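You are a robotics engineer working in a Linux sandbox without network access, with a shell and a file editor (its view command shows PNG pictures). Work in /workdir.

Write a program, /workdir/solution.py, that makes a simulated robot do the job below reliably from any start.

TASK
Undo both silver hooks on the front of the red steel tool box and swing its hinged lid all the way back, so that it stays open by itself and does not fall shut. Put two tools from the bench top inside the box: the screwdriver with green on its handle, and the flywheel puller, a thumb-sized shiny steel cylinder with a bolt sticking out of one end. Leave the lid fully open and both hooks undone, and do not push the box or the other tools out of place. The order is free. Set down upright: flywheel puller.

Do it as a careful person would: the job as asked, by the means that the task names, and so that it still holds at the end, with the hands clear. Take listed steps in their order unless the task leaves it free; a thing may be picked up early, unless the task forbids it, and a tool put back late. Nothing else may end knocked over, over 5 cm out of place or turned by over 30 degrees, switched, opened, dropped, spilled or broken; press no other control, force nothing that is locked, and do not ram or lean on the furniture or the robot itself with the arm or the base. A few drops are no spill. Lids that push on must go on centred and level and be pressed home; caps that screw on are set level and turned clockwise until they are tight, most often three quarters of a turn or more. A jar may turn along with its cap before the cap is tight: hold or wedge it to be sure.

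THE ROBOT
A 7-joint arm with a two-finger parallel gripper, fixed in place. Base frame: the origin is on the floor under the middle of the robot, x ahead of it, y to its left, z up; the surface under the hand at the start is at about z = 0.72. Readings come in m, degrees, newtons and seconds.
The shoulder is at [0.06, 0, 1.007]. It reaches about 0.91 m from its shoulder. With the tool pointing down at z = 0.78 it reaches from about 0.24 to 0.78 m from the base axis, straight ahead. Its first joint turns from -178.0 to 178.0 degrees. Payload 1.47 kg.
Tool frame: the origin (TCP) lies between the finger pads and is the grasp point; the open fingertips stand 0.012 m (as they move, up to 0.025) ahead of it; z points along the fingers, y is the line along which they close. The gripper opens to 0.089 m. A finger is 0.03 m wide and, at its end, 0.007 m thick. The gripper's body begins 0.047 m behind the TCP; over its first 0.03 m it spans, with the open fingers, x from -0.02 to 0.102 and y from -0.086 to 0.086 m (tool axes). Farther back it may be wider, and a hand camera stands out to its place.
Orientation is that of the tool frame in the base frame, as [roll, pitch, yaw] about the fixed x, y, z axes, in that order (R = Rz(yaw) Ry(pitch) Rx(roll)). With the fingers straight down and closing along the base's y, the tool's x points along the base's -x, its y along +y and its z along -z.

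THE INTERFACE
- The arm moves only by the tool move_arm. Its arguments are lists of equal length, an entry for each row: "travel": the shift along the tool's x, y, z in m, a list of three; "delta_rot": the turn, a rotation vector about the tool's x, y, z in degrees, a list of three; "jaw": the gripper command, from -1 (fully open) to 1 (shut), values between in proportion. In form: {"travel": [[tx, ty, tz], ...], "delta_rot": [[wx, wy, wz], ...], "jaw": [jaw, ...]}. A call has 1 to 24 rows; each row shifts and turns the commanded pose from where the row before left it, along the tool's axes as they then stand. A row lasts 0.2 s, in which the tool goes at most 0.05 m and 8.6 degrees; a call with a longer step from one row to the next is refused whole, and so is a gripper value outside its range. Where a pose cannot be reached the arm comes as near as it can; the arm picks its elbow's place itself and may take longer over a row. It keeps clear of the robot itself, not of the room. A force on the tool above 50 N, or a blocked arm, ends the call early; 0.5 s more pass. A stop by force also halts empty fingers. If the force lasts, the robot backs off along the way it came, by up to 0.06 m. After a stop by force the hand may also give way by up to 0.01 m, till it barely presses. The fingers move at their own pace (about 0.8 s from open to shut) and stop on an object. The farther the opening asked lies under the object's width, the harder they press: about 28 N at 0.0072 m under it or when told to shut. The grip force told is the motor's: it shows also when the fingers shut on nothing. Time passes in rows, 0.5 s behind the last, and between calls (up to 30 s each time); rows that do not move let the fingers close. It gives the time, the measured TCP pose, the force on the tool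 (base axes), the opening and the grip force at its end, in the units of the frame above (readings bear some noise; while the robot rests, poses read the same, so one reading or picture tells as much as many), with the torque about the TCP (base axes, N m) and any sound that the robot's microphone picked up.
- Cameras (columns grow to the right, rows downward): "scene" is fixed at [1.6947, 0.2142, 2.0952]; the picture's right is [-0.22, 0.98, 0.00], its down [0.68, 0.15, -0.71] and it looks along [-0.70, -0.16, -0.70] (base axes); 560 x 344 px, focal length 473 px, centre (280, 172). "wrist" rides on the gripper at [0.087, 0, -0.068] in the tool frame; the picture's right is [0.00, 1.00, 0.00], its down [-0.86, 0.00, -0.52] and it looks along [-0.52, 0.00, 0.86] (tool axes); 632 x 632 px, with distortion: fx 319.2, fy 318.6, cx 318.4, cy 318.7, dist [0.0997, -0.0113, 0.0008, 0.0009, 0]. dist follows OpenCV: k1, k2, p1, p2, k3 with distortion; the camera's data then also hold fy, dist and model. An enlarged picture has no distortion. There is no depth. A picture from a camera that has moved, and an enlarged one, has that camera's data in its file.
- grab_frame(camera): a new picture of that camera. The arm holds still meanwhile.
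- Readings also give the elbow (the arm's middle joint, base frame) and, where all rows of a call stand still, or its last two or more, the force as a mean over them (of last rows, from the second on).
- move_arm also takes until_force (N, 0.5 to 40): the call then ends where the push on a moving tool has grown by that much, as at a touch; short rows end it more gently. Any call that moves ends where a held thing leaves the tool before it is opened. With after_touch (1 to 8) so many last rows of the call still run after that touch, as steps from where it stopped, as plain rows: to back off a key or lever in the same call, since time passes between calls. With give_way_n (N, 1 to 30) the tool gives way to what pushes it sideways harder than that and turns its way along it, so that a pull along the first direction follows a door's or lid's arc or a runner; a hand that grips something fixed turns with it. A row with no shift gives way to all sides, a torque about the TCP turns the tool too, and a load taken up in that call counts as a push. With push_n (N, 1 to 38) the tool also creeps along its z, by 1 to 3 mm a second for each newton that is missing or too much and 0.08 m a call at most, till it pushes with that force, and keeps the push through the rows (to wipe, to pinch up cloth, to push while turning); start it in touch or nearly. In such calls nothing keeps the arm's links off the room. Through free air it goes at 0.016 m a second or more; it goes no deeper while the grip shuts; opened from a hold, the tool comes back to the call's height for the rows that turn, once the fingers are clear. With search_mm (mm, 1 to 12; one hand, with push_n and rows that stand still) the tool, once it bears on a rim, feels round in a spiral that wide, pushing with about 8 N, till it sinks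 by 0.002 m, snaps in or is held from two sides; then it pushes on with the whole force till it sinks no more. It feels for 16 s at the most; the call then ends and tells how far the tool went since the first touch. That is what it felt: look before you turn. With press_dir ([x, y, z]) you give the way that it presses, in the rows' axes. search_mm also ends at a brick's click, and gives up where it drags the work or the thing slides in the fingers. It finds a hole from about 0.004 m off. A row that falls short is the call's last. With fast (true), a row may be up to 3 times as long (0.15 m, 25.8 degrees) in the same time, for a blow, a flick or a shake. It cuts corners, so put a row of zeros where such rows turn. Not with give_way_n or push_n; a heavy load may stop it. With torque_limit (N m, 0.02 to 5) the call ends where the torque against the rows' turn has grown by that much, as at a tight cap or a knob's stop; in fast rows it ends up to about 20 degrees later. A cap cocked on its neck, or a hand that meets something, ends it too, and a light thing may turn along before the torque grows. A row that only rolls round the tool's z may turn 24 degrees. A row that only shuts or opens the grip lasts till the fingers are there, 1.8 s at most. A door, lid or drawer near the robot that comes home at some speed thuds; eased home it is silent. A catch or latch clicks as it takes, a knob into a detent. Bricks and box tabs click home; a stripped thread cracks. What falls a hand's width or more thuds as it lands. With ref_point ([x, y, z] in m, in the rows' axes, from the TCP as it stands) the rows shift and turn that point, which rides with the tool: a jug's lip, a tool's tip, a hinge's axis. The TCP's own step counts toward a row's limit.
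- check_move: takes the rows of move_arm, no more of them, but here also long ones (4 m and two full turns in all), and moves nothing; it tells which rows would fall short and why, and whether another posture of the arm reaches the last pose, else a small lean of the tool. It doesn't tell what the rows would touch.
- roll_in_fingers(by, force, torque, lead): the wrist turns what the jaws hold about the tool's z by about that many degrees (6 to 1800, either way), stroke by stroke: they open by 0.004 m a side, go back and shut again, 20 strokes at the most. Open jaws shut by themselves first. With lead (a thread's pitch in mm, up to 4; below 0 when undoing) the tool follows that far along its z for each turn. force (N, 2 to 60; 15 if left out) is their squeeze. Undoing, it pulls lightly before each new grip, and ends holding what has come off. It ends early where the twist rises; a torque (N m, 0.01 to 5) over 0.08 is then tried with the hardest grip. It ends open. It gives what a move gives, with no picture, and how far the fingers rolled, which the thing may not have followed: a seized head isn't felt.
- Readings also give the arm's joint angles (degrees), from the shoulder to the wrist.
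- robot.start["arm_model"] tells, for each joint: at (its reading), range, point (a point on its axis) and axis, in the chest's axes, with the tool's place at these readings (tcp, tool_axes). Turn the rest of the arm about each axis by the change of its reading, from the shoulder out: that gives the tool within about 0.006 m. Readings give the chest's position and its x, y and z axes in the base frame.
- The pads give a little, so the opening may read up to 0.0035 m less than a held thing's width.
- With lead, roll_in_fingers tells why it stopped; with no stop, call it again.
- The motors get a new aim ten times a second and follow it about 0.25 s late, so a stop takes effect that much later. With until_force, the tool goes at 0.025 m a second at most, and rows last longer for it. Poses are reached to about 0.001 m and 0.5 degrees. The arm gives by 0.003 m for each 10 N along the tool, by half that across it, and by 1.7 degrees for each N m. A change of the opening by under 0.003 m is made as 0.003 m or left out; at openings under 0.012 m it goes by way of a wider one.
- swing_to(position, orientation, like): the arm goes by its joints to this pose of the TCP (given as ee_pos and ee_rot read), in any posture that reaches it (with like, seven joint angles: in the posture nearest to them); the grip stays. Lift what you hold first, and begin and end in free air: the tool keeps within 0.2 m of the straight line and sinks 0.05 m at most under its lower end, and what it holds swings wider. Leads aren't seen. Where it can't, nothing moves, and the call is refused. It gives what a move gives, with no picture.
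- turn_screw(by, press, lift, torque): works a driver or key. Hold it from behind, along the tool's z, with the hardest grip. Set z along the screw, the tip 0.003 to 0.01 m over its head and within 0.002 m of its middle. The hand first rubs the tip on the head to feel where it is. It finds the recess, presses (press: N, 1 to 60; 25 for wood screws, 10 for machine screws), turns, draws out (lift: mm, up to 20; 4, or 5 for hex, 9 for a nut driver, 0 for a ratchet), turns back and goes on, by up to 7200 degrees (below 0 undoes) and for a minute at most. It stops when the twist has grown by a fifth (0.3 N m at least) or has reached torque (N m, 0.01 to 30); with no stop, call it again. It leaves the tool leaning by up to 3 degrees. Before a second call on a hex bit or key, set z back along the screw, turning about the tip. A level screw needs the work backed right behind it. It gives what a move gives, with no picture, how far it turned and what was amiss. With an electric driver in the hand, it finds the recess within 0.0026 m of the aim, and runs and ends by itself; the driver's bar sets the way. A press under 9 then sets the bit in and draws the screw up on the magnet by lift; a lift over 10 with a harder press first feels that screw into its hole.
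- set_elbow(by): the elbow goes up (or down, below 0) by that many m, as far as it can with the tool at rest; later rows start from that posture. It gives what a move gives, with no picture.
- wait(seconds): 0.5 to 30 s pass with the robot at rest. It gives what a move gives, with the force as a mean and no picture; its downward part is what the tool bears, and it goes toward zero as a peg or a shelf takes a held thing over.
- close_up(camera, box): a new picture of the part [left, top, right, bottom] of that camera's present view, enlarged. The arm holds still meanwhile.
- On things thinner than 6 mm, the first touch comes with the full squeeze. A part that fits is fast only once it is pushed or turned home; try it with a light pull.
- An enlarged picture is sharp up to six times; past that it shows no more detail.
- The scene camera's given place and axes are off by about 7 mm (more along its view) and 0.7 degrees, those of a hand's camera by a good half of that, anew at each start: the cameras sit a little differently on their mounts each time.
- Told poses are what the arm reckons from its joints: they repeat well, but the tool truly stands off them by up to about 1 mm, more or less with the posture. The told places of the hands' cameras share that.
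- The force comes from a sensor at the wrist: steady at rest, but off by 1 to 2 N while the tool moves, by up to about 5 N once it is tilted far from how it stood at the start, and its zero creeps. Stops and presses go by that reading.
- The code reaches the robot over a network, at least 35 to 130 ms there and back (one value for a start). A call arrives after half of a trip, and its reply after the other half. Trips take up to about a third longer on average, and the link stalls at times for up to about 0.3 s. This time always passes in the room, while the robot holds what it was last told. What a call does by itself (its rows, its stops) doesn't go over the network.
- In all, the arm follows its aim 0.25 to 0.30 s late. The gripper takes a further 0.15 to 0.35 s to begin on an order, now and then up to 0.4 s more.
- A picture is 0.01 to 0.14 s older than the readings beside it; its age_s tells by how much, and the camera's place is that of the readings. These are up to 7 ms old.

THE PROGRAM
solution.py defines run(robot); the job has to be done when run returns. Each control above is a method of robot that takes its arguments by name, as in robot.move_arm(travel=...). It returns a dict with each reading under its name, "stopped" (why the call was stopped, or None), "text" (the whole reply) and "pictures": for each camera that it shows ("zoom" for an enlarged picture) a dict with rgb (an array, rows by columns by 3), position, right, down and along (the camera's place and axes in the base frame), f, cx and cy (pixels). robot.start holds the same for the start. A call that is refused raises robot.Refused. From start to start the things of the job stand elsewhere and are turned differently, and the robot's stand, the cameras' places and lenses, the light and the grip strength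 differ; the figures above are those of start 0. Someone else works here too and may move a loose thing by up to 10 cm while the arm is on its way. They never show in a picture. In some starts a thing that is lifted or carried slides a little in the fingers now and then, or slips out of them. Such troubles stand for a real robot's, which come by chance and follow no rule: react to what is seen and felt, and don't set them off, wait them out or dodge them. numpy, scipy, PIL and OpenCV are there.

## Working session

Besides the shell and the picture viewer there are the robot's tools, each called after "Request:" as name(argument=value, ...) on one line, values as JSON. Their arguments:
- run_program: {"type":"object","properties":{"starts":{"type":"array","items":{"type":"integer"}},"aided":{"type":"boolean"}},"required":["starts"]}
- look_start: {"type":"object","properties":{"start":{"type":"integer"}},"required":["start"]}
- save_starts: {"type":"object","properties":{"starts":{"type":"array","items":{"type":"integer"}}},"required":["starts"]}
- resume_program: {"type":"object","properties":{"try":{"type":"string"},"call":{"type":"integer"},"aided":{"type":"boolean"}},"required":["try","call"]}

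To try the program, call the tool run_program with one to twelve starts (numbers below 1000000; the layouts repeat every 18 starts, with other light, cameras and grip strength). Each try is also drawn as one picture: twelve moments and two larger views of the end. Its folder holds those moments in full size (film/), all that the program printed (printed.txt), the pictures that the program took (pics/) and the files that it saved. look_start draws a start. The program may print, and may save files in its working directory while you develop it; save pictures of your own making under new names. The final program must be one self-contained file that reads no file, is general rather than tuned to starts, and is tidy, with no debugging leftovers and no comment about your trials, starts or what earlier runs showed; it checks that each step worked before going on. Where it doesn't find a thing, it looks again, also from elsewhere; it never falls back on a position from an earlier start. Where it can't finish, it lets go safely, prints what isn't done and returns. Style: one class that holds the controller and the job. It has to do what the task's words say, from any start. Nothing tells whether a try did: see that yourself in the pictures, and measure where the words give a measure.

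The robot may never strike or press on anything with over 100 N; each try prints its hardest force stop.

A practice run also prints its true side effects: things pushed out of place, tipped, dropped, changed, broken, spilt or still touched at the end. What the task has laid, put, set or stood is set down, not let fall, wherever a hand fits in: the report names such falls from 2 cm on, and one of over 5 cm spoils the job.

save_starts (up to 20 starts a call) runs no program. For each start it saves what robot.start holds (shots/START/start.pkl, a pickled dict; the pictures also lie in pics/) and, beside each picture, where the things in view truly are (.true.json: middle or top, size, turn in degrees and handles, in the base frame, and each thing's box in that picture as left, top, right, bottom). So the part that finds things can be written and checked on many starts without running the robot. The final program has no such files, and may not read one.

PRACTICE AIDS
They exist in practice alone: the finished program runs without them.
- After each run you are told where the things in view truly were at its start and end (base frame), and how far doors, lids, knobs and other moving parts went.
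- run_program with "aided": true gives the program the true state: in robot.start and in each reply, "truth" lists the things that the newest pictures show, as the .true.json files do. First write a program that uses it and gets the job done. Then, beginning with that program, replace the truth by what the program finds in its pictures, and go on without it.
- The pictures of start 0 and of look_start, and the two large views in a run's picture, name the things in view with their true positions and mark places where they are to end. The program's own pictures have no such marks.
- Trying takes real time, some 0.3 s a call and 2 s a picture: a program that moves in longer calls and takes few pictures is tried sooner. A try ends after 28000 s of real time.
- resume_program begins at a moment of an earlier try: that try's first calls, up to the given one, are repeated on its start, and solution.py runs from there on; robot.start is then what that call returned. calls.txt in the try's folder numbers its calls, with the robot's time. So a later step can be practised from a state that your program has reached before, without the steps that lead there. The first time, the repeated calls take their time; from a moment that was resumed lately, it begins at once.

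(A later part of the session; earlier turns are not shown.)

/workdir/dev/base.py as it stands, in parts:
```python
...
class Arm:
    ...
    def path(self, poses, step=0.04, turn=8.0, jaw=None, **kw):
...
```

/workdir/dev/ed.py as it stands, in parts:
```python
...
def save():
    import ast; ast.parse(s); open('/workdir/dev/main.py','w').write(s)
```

```bash
cd /workdir && md5sum solution.py && ls runs | grep -E '^02[67]' && for s in 3001 3003 3008 3014; do d=$(ls -d runs/02[67]_start$s); echo "== $d"; ls $d; cat $d/printed.txt; done; d=$(ls -d runs/02[67]_start3001); cut -c1-170 $d/calls.txt | sed -n 70,150p
```

```text
0f6ea9accd5a68b3a6b746e14ae598f1  solution.py
026_start3000
026_start3001
026_start3002
026_start3003
026_start3004
026_start3005
026_start3006
026_start3007
026_start3008
027_start3009
027_start3010
027_start3011
027_start3012
027_start3013
027_start3014
027_start3015
027_start3016
027_start3017
== runs/026_start3001
calls.txt
film
film.png
pics
printed.txt
solution.py
Done.
== runs/026_start3003
calls.txt
film
film.png
pics
printed.txt
solution.py
Done.
== runs/026_start3008
calls.txt
film
film.png
pics
printed.txt
solution.py
Done.
== runs/027_start3014
calls.txt
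film
film.png
pics
printed.txt
solution.py
Done.
70 114.8 s move_arm
71 118.5 s move_arm
72 119.2 s move_arm
73 120.5 s move_arm
74 121.8 s move_arm
75 122.6 s move_arm
76 123.7 s wait
77 123.8 s grab_frame
78 126.2 s move_arm
79 127.8 s move_arm
80 129.6 s swing_to
81 130.7 s wait
82 130.7 s grab_frame
83 132.8 s move_arm
84 133.8 s wait
85 133.9 s grab_frame
86 135.8 s swing_to
87 136.9 s wait
88 137.0 s grab_frame
89 139.0 s move_arm
90 140.1 s wait
91 140.2 s grab_frame
92 141.0 s swing_to
93 146.7 s move_arm
94 152.3 s move_arm
95 153.4 s wait
96 153.5 s grab_frame
97 154.4 s move_arm
98 157.9 s move_arm
99 159.0 s wait
100 159.1 s grab_frame
101 160.6 s move_arm
102 161.7 s move_arm
103 164.3 s move_arm
104 169.1 s swing_to
105 169.9 s move_arm
106 171.0 s wait
107 171.1 s grab_frame
108 173.6 s swing_to
109 179.2 s move_arm
110 182.7 s move_arm
111 183.7 s swing_to
112 184.9 s swing_to
113 186.1 s swing_to
114 187.1 s swing_to
115 193.2 s move_arm
116 194.8 s move_arm
117 195.8 s move_arm
118 196.9 s wait
119 199.1 s move_arm
120 200.7 s move_arm
121 202.8 s swing_to
122 205.2 s move_arm
123 206.2 s wait
124 206.3 s grab_frame
125 208.2 s move_arm
126 209.3 s wait
127 209.4 s close_up
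128 212.2 s move_arm
129 213.3 s wait
130 213.4 s close_up
131 217.8 s swing_to
132 218.8 s wait
133 218.9 s close_up
134 221.0 s move_arm
135 222.0 s wait
136 222.1 s close_up
137 228.9 s swing_to
138 234.6 s move_arm
139 235.7 s wait
140 235.8 s close_up
141 237.8 s move_arm
142 238.9 s wait
143 239.0 s close_up
144 241.8 s move_arm
145 247.1 s move_arm
146 248.2 s wait
147 248.3 s close_up
148 249.4 s move_arm
149 252.9 s move_arm
150 254.0 s wait
```

```bash
cd /workdir && grep -n "def " solution.py
```

```text
62:def turn(axis, angle):
66:def down(heading, pitch=0):
71:def wrap(angle):
75:def direction(vector):
79:def unit(vectors):
83:def camera_axes(picture):
87:def climb(score, guess, steps, rounds):
102:def puller_marks(eye):
127:    def __init__(self, robot):
152:    def measured(self):
157:    def rest(self):
162:    def follow(self, poses, step=0.04, **stops):
186:    def go(self, place, axes=None):
190:    def go_through(self, poses, **stops):
195:    def creep(self, place, axes):
199:    def feel(self, shift, force, step=0.02):
203:    def grip(self, opening):
209:    def bearing(self, place):
213:    def drawn_in(self, place):
219:    def wrist_turn(self, place, heading):
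223:    def glide(self, place, axes):
232:    def shift_to(self, place, axes):
239:    def rise(self):
247:    def travel(self, place, axes):
256:    def swing(self, place, axes, joints):
269:    def links(self, joints):
278:    def lead_elbow_off_lid(self):
280:        def misfit(joints, goal):
294:    def look(self, at=None, span=0.15):
305:    def prepare(self, picture, width):
329:    def eye(self, view):
333:    def project(self, view, points):
338:    def rays(self, view, pixels):
341:    def on_level(self, view, pixels, height):
347:    def sample(image, pixels, order=1):
351:    def edges(view, place, blur):
359:    def shared_features(self, views):
374:    def ray_gaps(self, one, other, pixels):
383:    def frame(self):
386:    def from_box(self, points):
389:    def to_box(self, points):
392:    def box_pose(self, offset, heading, pitch=0):
395:    def in_box(self, place):
398:    def near_box(self, place, margin):
403:    def blocks(box):
410:    def cover(self, view, box):
419:    def outline(self, view, part, reach):
447:    def fit_box(self, views, calibrate=False):
454:            def misfit(values):
470:    def match_box(self, view, guesses):
472:        def score(box):
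482:    def find_box(self):
507:    def view_box(self, poses):
516:    def view_front(self):
519:    def view_top(self):
522:    def hook_point(self, side, angle, points):
526:    def hook_angle(self, view, side):
534:    def see_screwdriver(self, views):
553:    def likeness(self, sights, places, frame):
572:    def see_puller(self, views, around, span):
589:            def fit(change):
601:    def see(self, name, views, around, span, least):
606:    def look_for(self, name, around, span):
612:    def swing_hook(self, side, angle):
617:        def pose(at):
629:    def swing_lid(self):
631:        def pose(at):
649:    def headings(self, tool):
651:        def awkwardness(heading):
660:    def grasps(self, tool):
676:    def grip_place(tool, axes):
681:    def look_over(self, guess, height, span, least):
690:    def sightings(self, name):
701:    def examine(self, guess):
708:    def find(self, name):
719:    def still_there(self, tool, within):
726:    def reach_round(self, tool, place):
739:    def close_on(self, tool):
748:    def take(self, tool, axes, wary):
774:    def note_load(self, tool):
781:    def holding(self):
784:    def resting_pose(self, spot, heading):
789:    def set_down(self, place, axes):
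804:    def bare_spot(self):
813:    def clear_away(self):
821:    def stand_up(self):
830:    def pick(self, name):
852:    def spot_in_box(self, axes):
863:    def put_in_box(self, name):
877:    def withdraw(self):
889:    def let_go(self):
900:    def look_inside(self):
911:    def inspect(self):
930:    def do_job(self):
953:def run(robot):
```

```bash
cd /workdir && sed -n 715,876p solution.py; for s in 3001 3003 3008 3014; do d=$(ls -d runs/02[67]_start$s); echo "== $d"; ls $d/pics | grep png | tr '\n' ' '; echo; done
python3 - <<'E'
from PIL import Image, ImageDraw
import glob,os
for s in (3001,3003,3008,3014):
    d=glob.glob(f'/workdir/runs/02[67]_start{s}')[0]
    fs=sorted(f for f in glob.glob(d+'/pics/*.png') if 'scene' not in f)
    n=len(fs); W=260; cols=7; rows=(n+cols-1)//cols
    im=Image.new('RGB',(cols*W,rows*W))
    dr=ImageDraw.Draw(im)
    for i,f in enumerate(fs):
        im.paste(Image.open(f).convert('RGB').resize((W,W)),((i%cols)*W,(i//cols)*W))
        dr.text(((i%cols)*W+3,(i//cols)*W+3),os.path.basename(f),fill=(255,255,0))
    im.save(f'/tmp/sheet_{s}.png'); print(s,n)
E
```

```text
                self.last_seen[name] = tool
                return tool
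        raise RuntimeError(f"the {name} is not to be seen")

    def still_there(self, tool, within):
        """The tool as it is seen now, if it has stayed as it was; else None."""
        view = self.look_for(tool.name, tool.place, 0.02)
        seen = next(iter(self.see(tool.name, [view], tool.place, 0.02, 0.3)), None)
        if seen and seen.axis @ tool.axis > 0.97 and np.linalg.norm(seen.place - tool.place) < within:
            return seen

    def reach_round(self, tool, place):
        """Bring the fingers down beside a tool; where a tip meets something next to it, once more and narrower."""
        for opening in (tool.widths[1] + 0.002, None):
            if not self.feel(place - self.place, 5):
                return True
            short = np.linalg.norm(place - self.place)
            if short > 0.016:
                return False
            self.go(self.place - 0.002 * self.axes[:, 2])
            if opening:
                self.grip(opening)
        return short < 0.01

    def close_on(self, tool):
        """Shut the fingers; where they catch something low beside the tool, once more from higher up."""
        width = self.grip(0)
        if tool.widths[1] < width < tool.widths[1] + 0.012:
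            self.grip(width + 0.006)
            self.go(self.place - 0.006 * self.axes[:, 2])
            width = self.grip(0)
        return tool.widths[0] < width < tool.widths[1]

    def take(self, tool, axes, wary):
        """Close in on a tool, looking again on the way, shut the fingers on it and lift it; False if that fails."""
        hover = self.grip_place(tool, axes) - 0.08 * axes[:, 2]
        top, above = (self.drawn_in(hover + (z - hover[2]) / axes[2, 2] * axes[:, 2]) for z in (TRAVEL_Z, CLOSE_Z))
        if self.place[2] > CLOSE_Z + 0.01 or np.abs(self.axes - axes).max() > 0.5:
            self.travel(top, axes)
        self.opening = opening = 0.042 if self.in_box(tool.place) else 0.048
        back = [(self.place, self.axes)]
        free = self.follow([(above, axes)], until_force=8)
        if free and self.in_box(tool.place):
            self.lead_elbow_off_lid()
        seen = free and self.follow([(hover, axes)], until_force=8) and self.still_there(tool, 0.012)
        if seen:
            if seen.axis[2] < 0.9:
                axes = turn(Z, wrap(direction(seen.axis) - direction(tool.axis))) @ axes
            place = self.grip_place(seen, axes)
            back.insert(0, (place - 0.075 * axes[:, 2], axes))
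            self.go(*back[0])
            if self.reach_round(seen, place) and (not wary or self.still_there(seen, 0.007)):
                if self.close_on(seen):
                    self.note_load(seen)
                else:
                    self.grip(opening)
        self.go_through(back[:1] if self.load else back)
        return self.load is not None

    def note_load(self, tool):
        """Note how a tool sits between the fingers, in the tool frame, and where it was taken from."""
        grip, *ends = (np.vstack([tool.place, tool.ends]) - self.place) @ self.axes * [1, 0, 1]
        self.load = SimpleNamespace(
            name=tool.name, grip=grip, ends=np.array(ends), axis=unit(tool.axis @ self.axes * [1, 0, 1]),
            up=self.axes[2], height=tool.place[2] - BENCH, home=(self.place, self.axes))

    def holding(self):
        return self.load is not None and self.state["width"] > 0.008

    def resting_pose(self, spot, heading):
        """The tool's place and axes that have the load resting on a spot."""
        axes = down(heading, np.degrees(np.arctan2(self.load.up[0], -self.load.up[2])))
        return spot + self.load.height * Z - axes @ self.load.grip, axes

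    def set_down(self, place, axes):
        """Lower the load from over this pose until it stands, and let go of it."""
        load = self.load
        for force in (4, 8):
            touched = self.feel(place - 0.015 * Z - self.place, force, 0.006)
            if self.place[2] < place[2] + 0.005:
                break
        if not (touched and self.holding()) or self.place[2] > place[2] + 0.035:
            raise RuntimeError(f"the {load.name} was not set down")
        self.grip(self.state["width"] + 0.013)
        self.load = None
        self.last_seen[load.name] = SimpleNamespace(
            name=load.name, place=place + axes @ load.grip, axis=axes @ load.axis)
        self.go(self.place + 0.08 * Z)

    def bare_spot(self):
        """The middle of the emptiest patch of bench behind the box, at a handy distance."""
        self.travel(*self.box_pose([-0.12, -0.6, 0.36], 90))
        view = self.look()
        spots = self.from_box([(x, y, 0) for x in np.linspace(-0.18, -0.08, 6) for y in np.linspace(-0.66, -0.54, 7)])
        patch = [radius * turn(Z, angle) @ X for radius in np.arange(0.005, 0.12, 0.005) for angle in range(0, 360, 6)]
        clutter = abs(self.sample(view.slope, self.project(view, spots[:, None] + patch))).mean(1)
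        return spots[np.argmin(clutter + 0.05 * abs(np.linalg.norm((spots - self.shoulder)[:, :2], axis=1) - 0.58))]

    def clear_away(self):
        """Carry the puller to bare bench; a lying one is laid with its head toward the robot's right."""
        self.spot = self.bare_spot()
        heading = self.bearing(self.spot) - 120 + 180 * (self.load.axis[0] < -0.7)
        place, axes = self.resting_pose(self.spot, heading)
        self.travel(place + 0.04 * Z, axes)
        self.set_down(place, axes)

    def stand_up(self):
        """Turn the lying puller, taken with the hand leaning over its head, onto its foot."""
        self.load.up, self.load.height = self.load.axis, PULLER_GRIP
        place, axes = self.resting_pose(self.spot, self.bearing(self.spot))
        self.go(np.append(self.place[:2], BENCH + 0.17))
        self.shift_to(place + 0.16 * Z, down(self.bearing(self.spot)))
        self.go(place + 0.13 * Z, axes)
        self.set_down(place, axes)

    def pick(self, name):
        """Find a tool and lift it off the bench; a puller that lies on its side is stood up first."""
        for _ in range(12):
            tool = self.find(name)
            misses = sum(np.linalg.norm(tool.place - place) < 0.015 for place in self.missed)
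            lies = name == "puller" and tool.axis[2] < 0.9
            ready = lies and self.spot is not None and np.linalg.norm(tool.place - self.spot) < 0.04
            ready = ready and abs(wrap(direction(tool.axis) - self.bearing(tool.place) + 120)) < 40
            grasps = [down(direction(tool.axis), -30)] if ready else self.grasps(tool)
            if misses >= len(grasps) + 2:
                break
            axes = grasps[misses % len(grasps)]
            if not self.take(tool, axes, wary=misses < 2):
                self.missed.append(tool.place)
            elif ready:
                self.stand_up()
            elif lies or (name == "puller" and abs(self.load.up[0]) > 0.25):
                self.clear_away()
            else:
                return
        raise RuntimeError(f"the fingers get no hold of the {name}")

    def spot_in_box(self, axes):
        """Where along the box the load goes: to an end, as far as the hand fits, and off the other tool."""
        load = self.load
        points = (np.vstack([HAND, load.ends]) - load.grip) @ axes.T @ self.frame()[:, 0]
        spots = np.linspace(-BODY_HALF[0] - points.min(), BODY_HALF[0] - 0.02 - points.max(), 20)
        if load.name == "screwdriver":
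            return spots[-1]
        other = self.inside.get("screwdriver")
        taken = self.to_box(np.linspace(*other.ends))[:, :2] if other else []
        return max(spots, key=lambda x: min([0.03] + [np.linalg.norm(point - [x, 0]) for point in taken]))

    def put_in_box(self, name):
        """Fetch a tool and set it down on the box's middle line, the puller on its foot."""
        self.pick(name)
        self.travel(*self.box_pose([0, 0.03, 0.38], 90))
        self.view_top()
        if not self.holding() or self.box[3] < LID_BACK - 4:
            raise RuntimeError(f"the {name} can't be put in")
        _, axes = self.resting_pose(self.place, self.box[2])
        place, axes = self.resting_pose(self.from_box([self.spot_in_box(axes), 0, FLOOR]), self.box[2])
        self.travel(place + 0.13 * Z, axes)
        self.lead_elbow_off_lid()
        self.set_down(place, axes)
        self.withdraw()

== runs/026_start3001
000_scene.png 000_wrist.png 003_wrist.png 007_wrist.png 010_wrist.png 014_wrist.png 017_wrist.png 021_wrist.png 034_wrist.png 047_wrist.png 064_wrist.png 069_wrist.png 072_wrist.png 076_wrist.png 079_wrist.png 087_wrist.png 096_wrist.png 102_wrist.png 105_wrist.png 109_wrist.png 112_wrist.png 118_wrist.png 123_wrist.png 131_wrist.png 151_wrist.png 154_zoom.png 157_zoom.png 161_zoom.png 164_zoom.png 169_zoom.png 172_zoom.png 177_zoom.png 181_zoom.png 189_wrist.png 208_wrist.png 211_zoom.png 215_zoom.png 
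== runs/026_start3003
000_scene.png 000_wrist.png 003_wrist.png 007_wrist.png 010_wrist.png 014_wrist.png 017_wrist.png 021_wrist.png 033_wrist.png 046_wrist.png 064_wrist.png 069_wrist.png 073_wrist.png 077_wrist.png 080_wrist.png 084_wrist.png 087_wrist.png 094_wrist.png 098_wrist.png 104_wrist.png 108_wrist.png 111_wrist.png 115_wrist.png 121_wrist.png 125_wrist.png 134_wrist.png 153_wrist.png 156_zoom.png 159_zoom.png 163_zoom.png 166_zoom.png 171_zoom.png 174_zoom.png 179_zoom.png 183_zoom.png 191_wrist.png 210_wrist.png 213_zoom.png 216_zoom.png 
== runs/026_start3008
000_scene.png 000_wrist.png 003_wrist.png 007_wrist.png 010_wrist.png 014_wrist.png 017_wrist.png 021_wrist.png 034_wrist.png 047_wrist.png 064_wrist.png 069_wrist.png 072_wrist.png 076_wrist.png 079_wrist.png 083_wrist.png 086_wrist.png 093_wrist.png 097_wrist.png 103_wrist.png 107_wrist.png 110_wrist.png 113_wrist.png 120_wrist.png 124_wrist.png 133_wrist.png 152_wrist.png 155_zoom.png 158_zoom.png 162_zoom.png 165_zoom.png 170_zoom.png 173_zoom.png 178_zoom.png 182_zoom.png 190_wrist.png 208_wrist.png 211_zoom.png 214_zoom.png 
== runs/027_start3014
000_scene.png 000_wrist.png 003_wrist.png 007_wrist.png 010_wrist.png 014_wrist.png 017_wrist.png 021_wrist.png 034_wrist.png 047_wrist.png 064_wrist.png 069_wrist.png 072_wrist.png 076_wrist.png 079_wrist.png 083_wrist.png 086_wrist.png 093_wrist.png 097_wrist.png 103_wrist.png 107_wrist.png 110_wrist.png 113_wrist.png 120_wrist.png 124_wrist.png 133_wrist.png 152_wrist.png 155_zoom.png 158_zoom.png 162_zoom.png 165_zoom.png 170_zoom.png 173_zoom.png 178_zoom.png 182_zoom.png 190_wrist.png 208_wrist.png 212_zoom.png 215_zoom.png 
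3001 36
3003 38
3008 38
3014 38
```

View /tmp/sheet_3001.png

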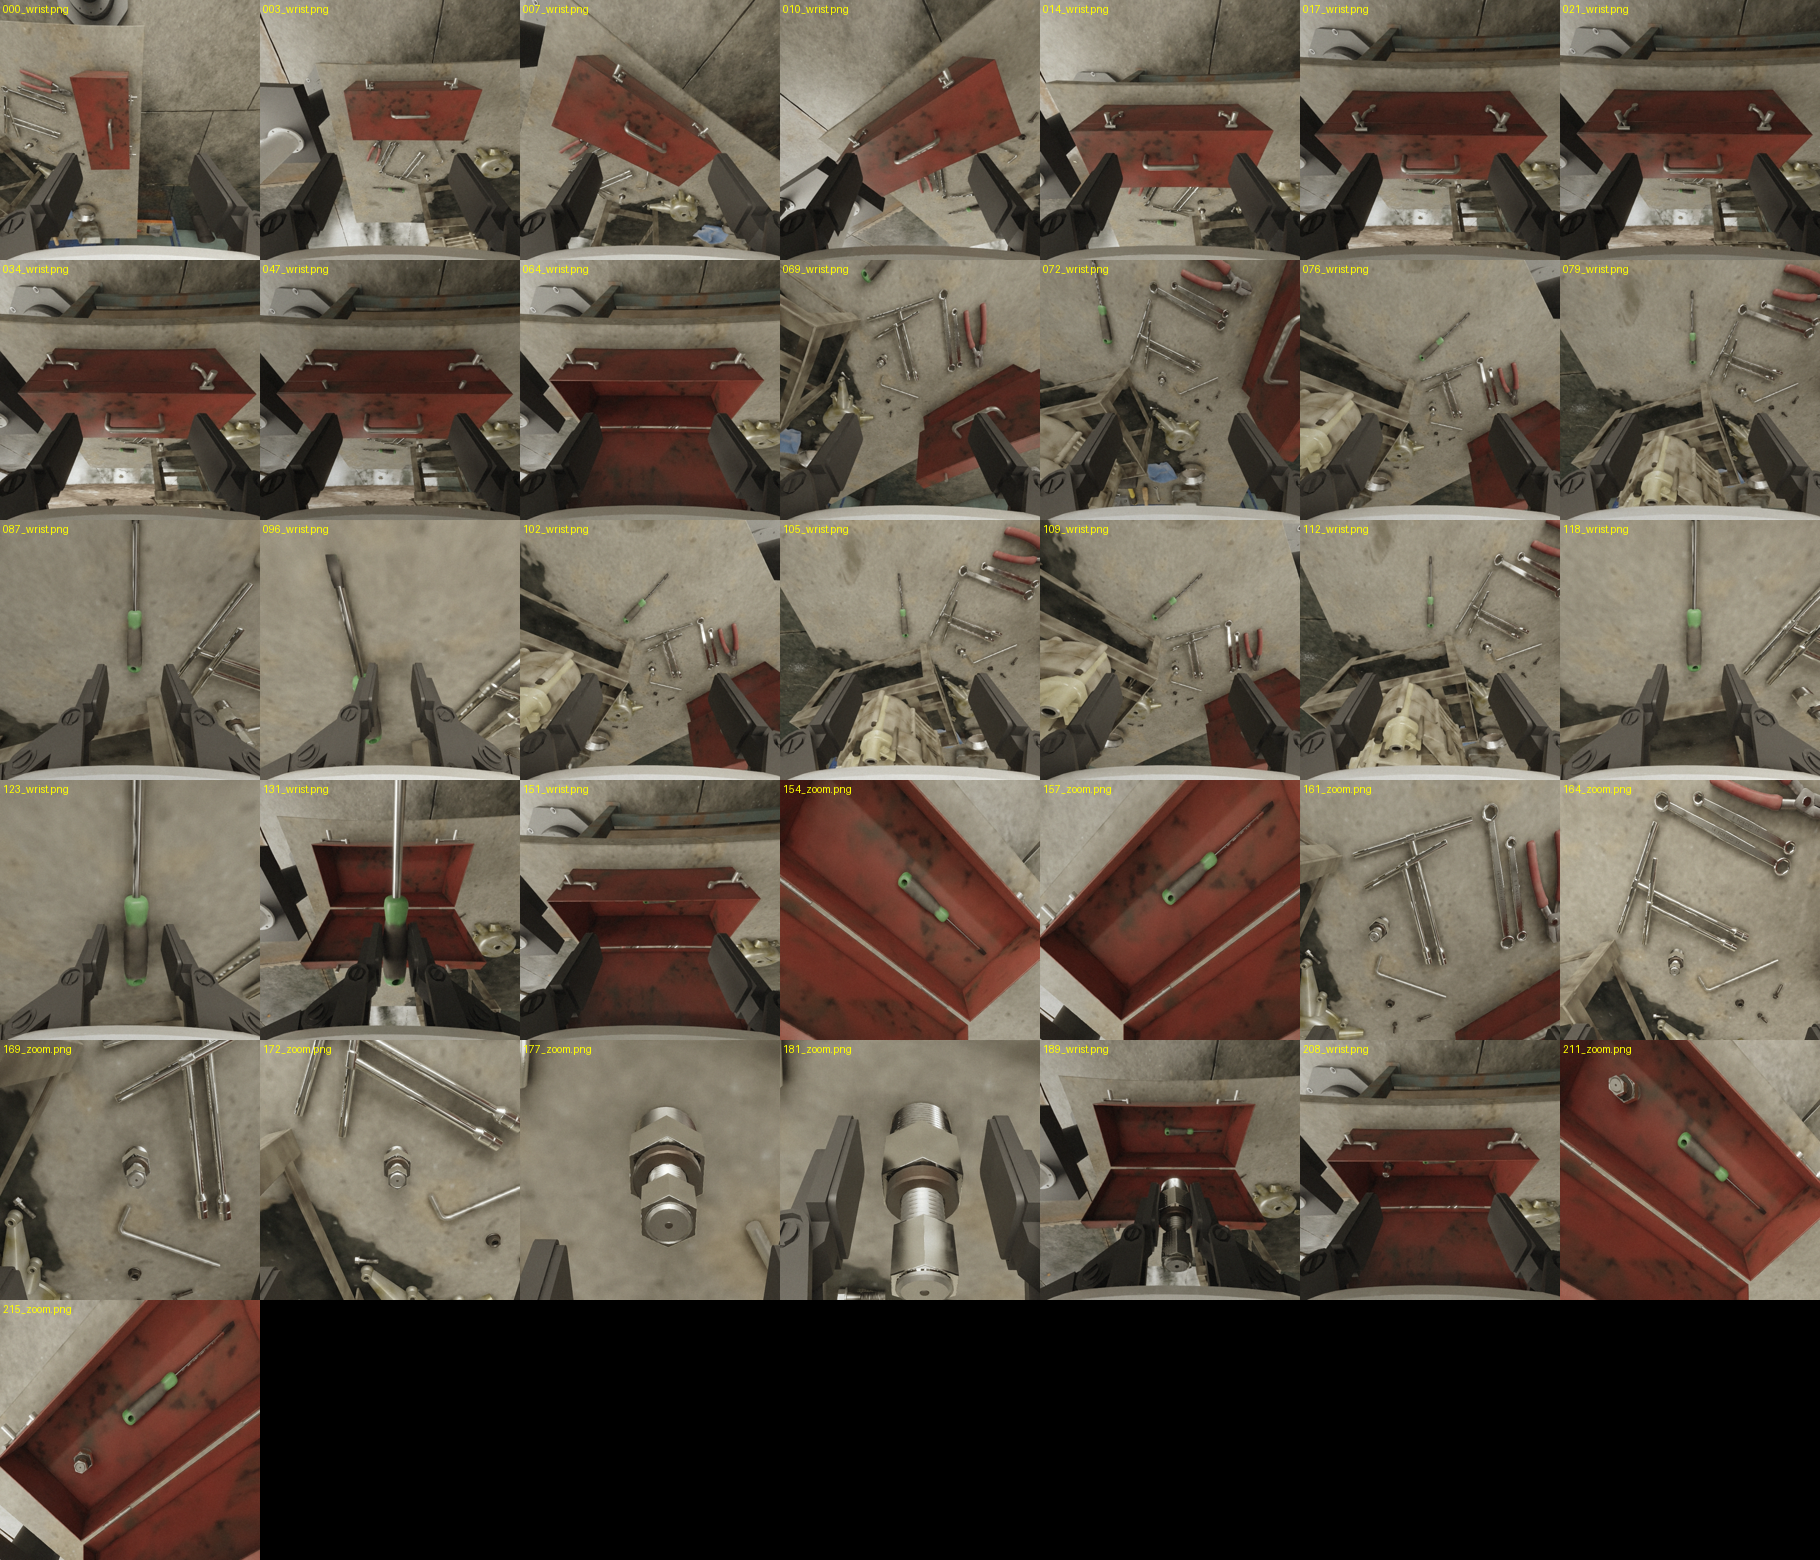

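View /tmp/sheet_3003.png

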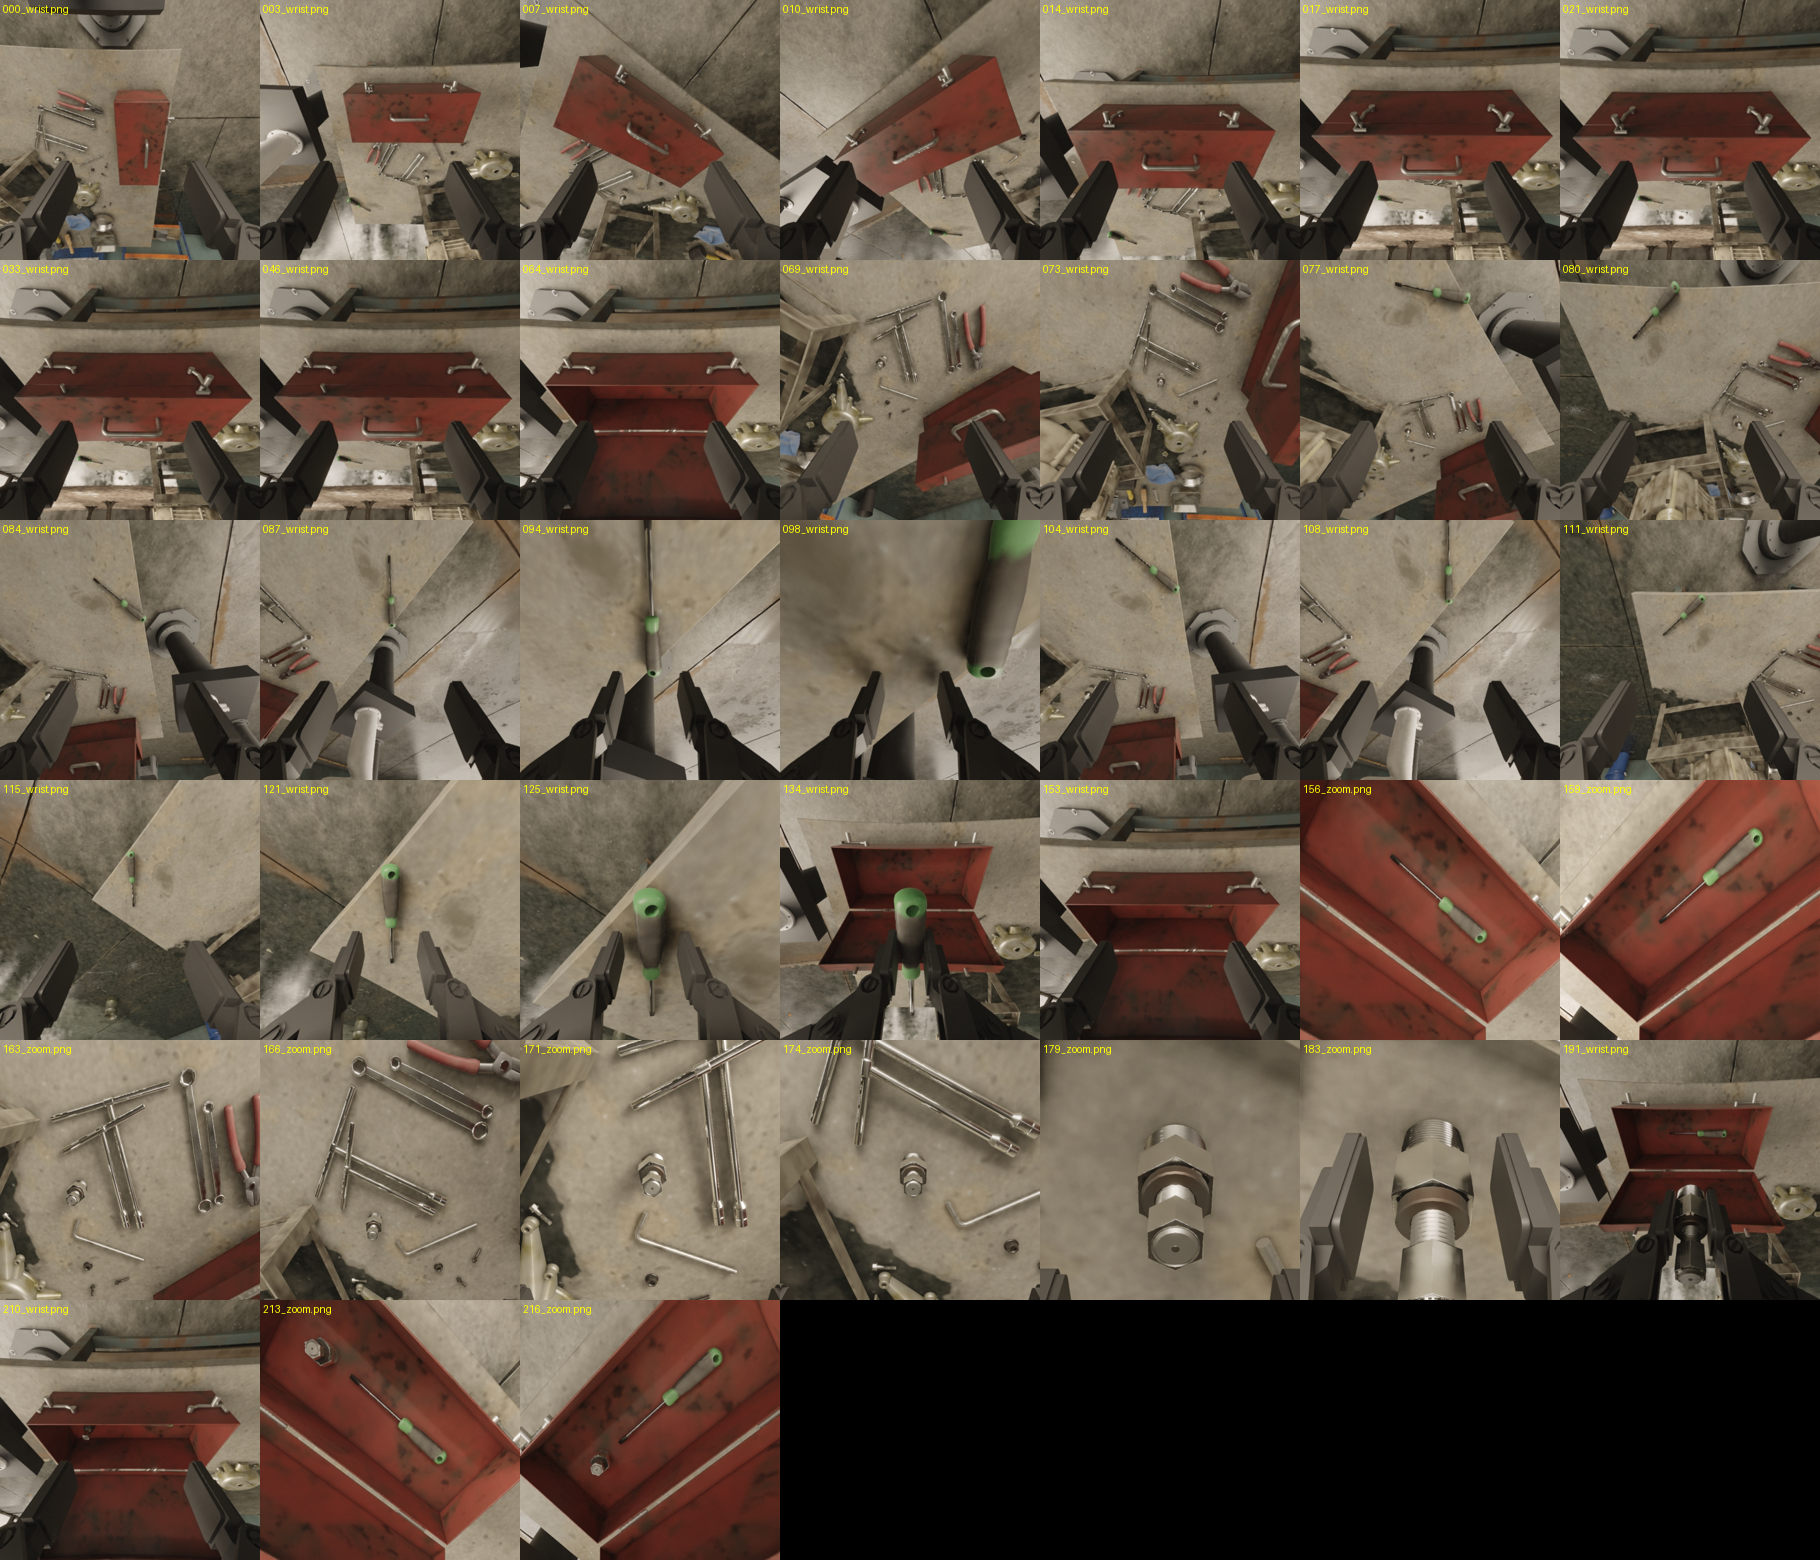

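View /tmp/sheet_3008.png

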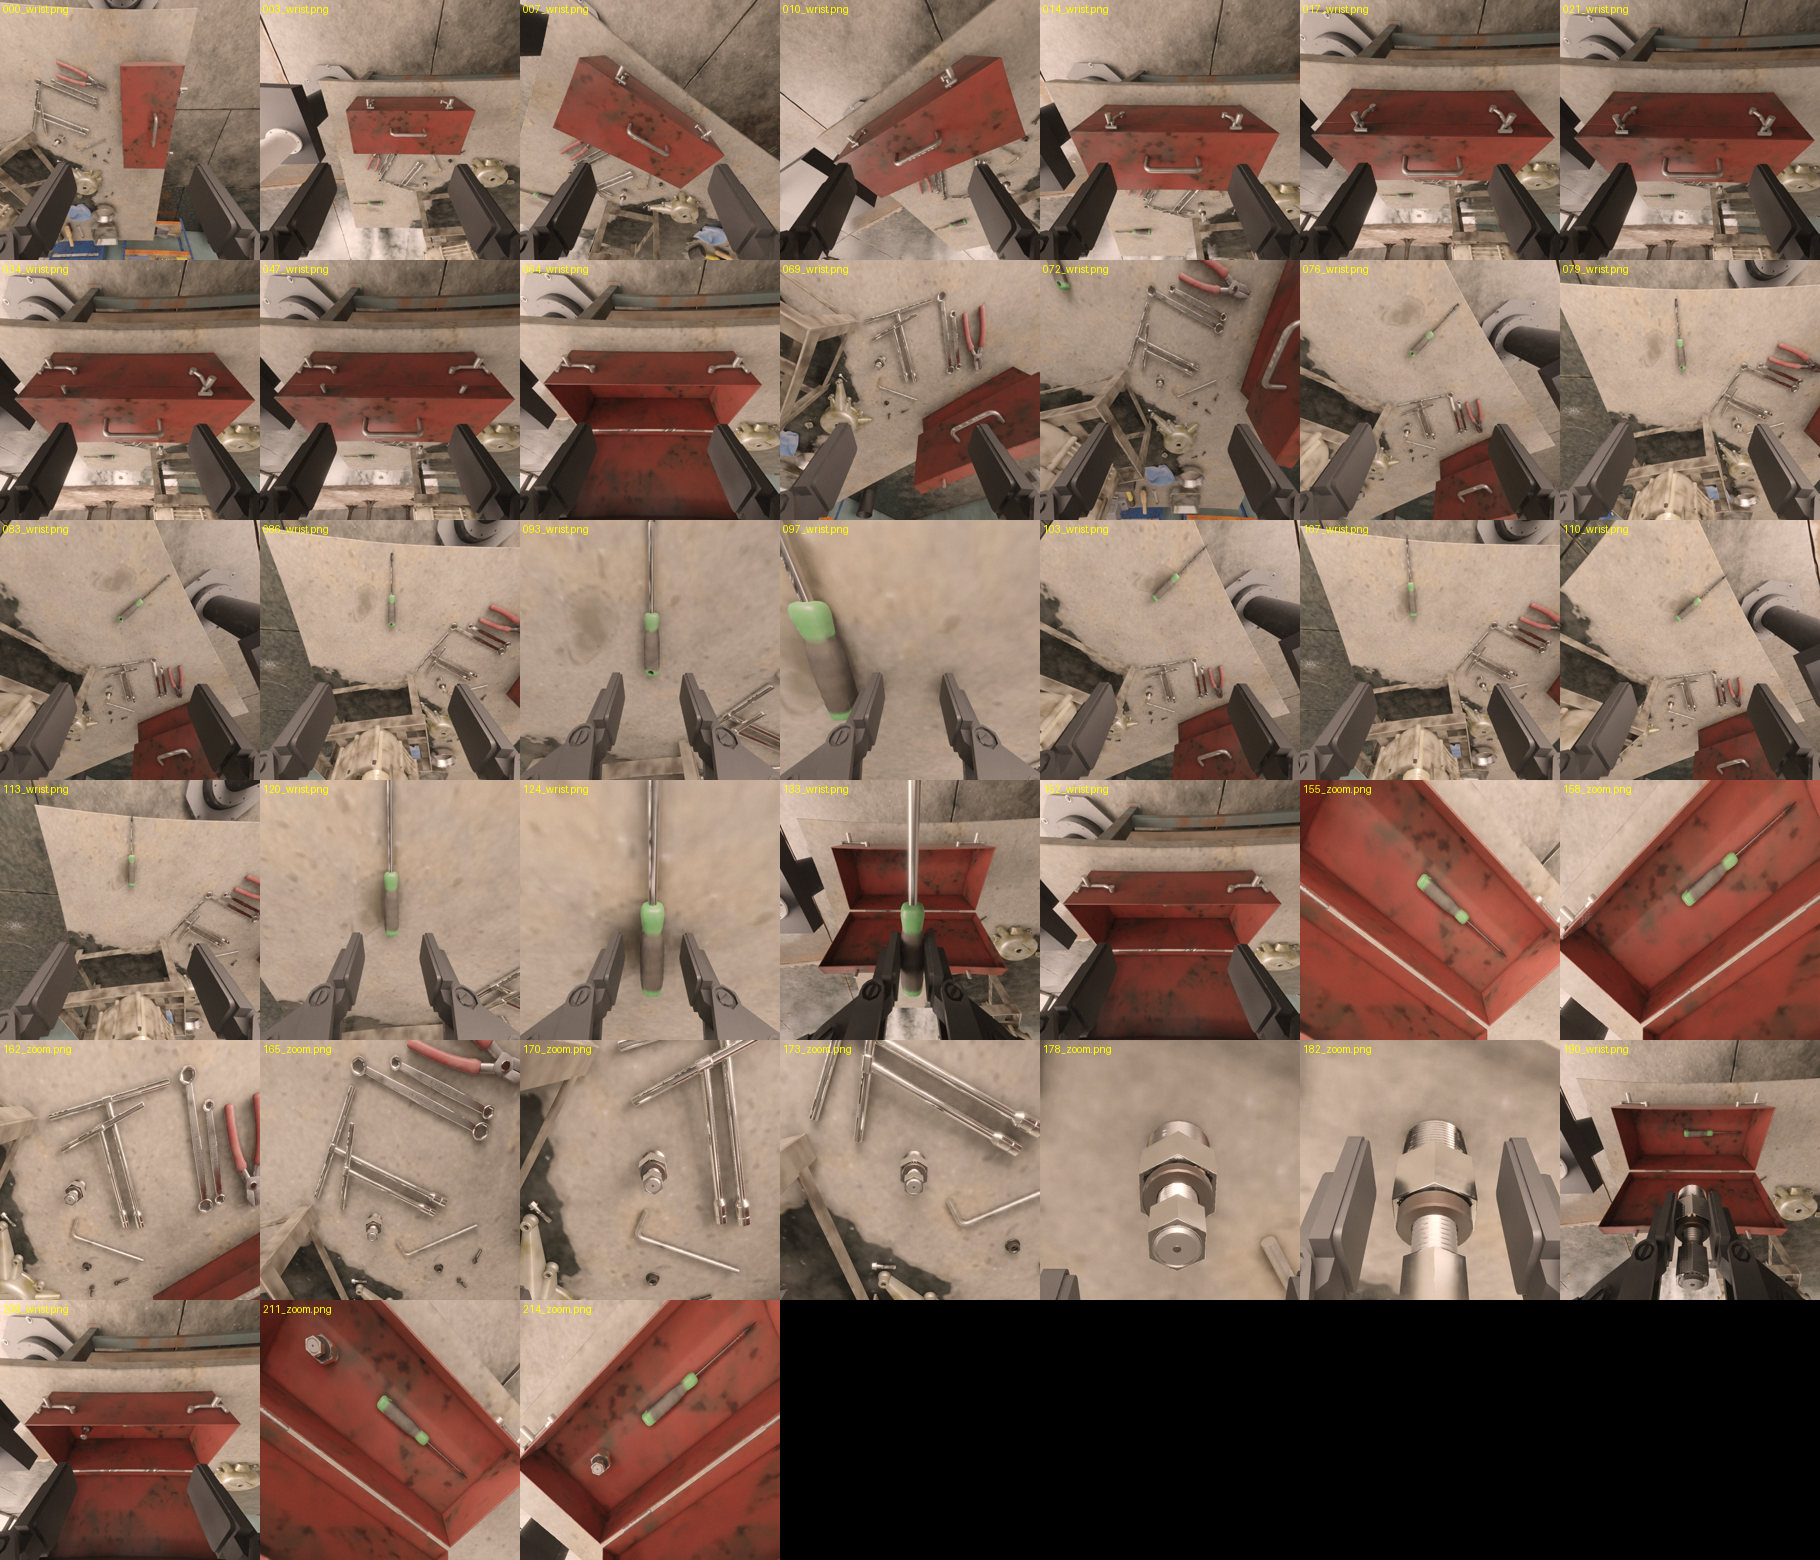

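View /tmp/sheet_3014.png

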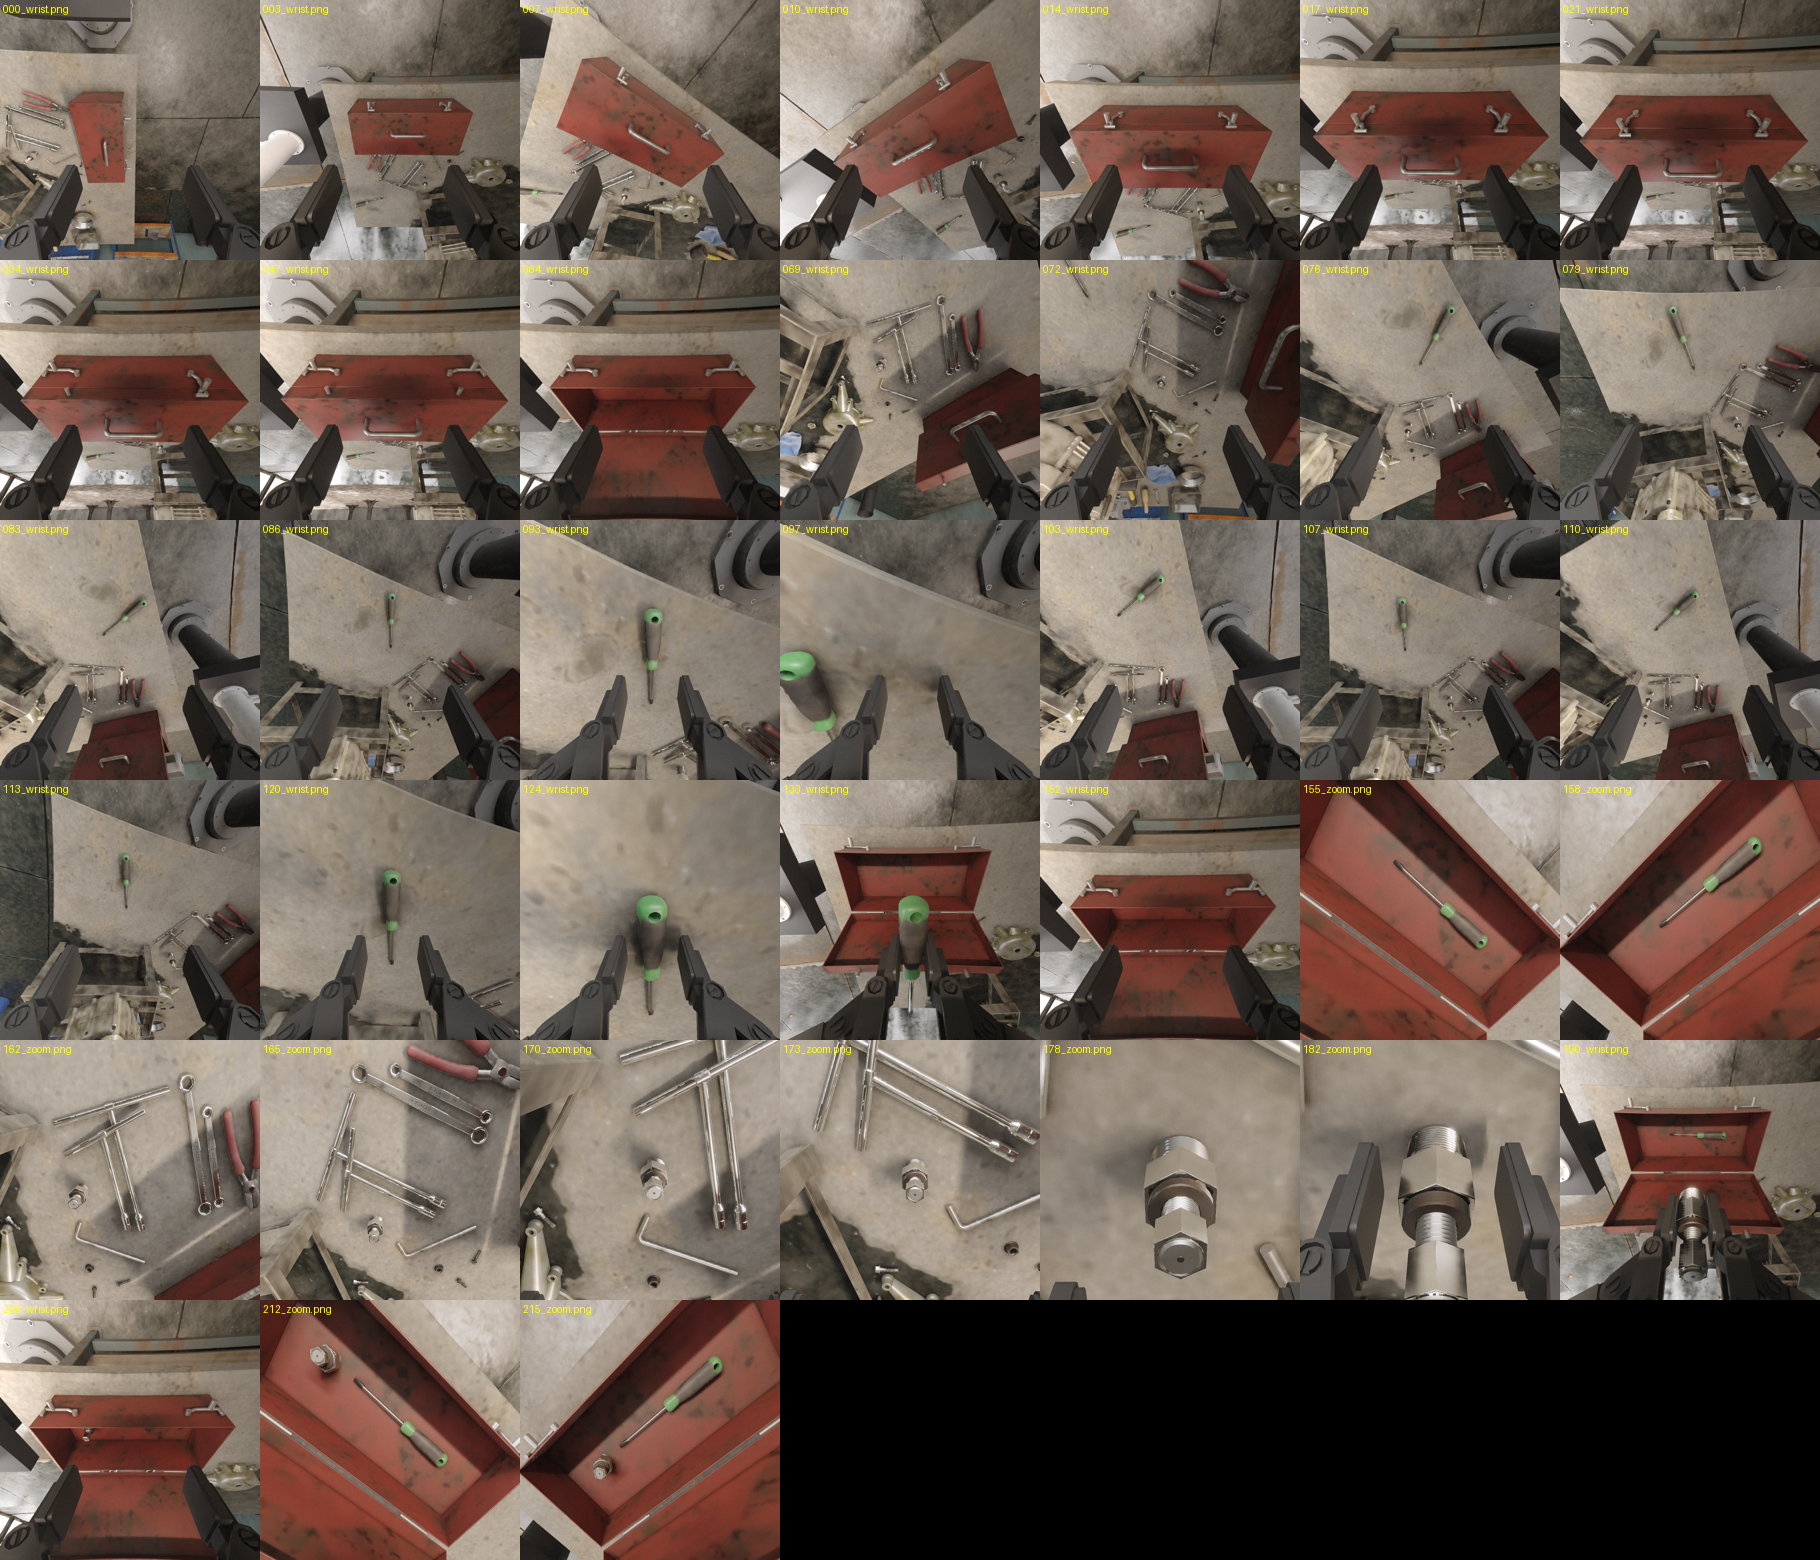

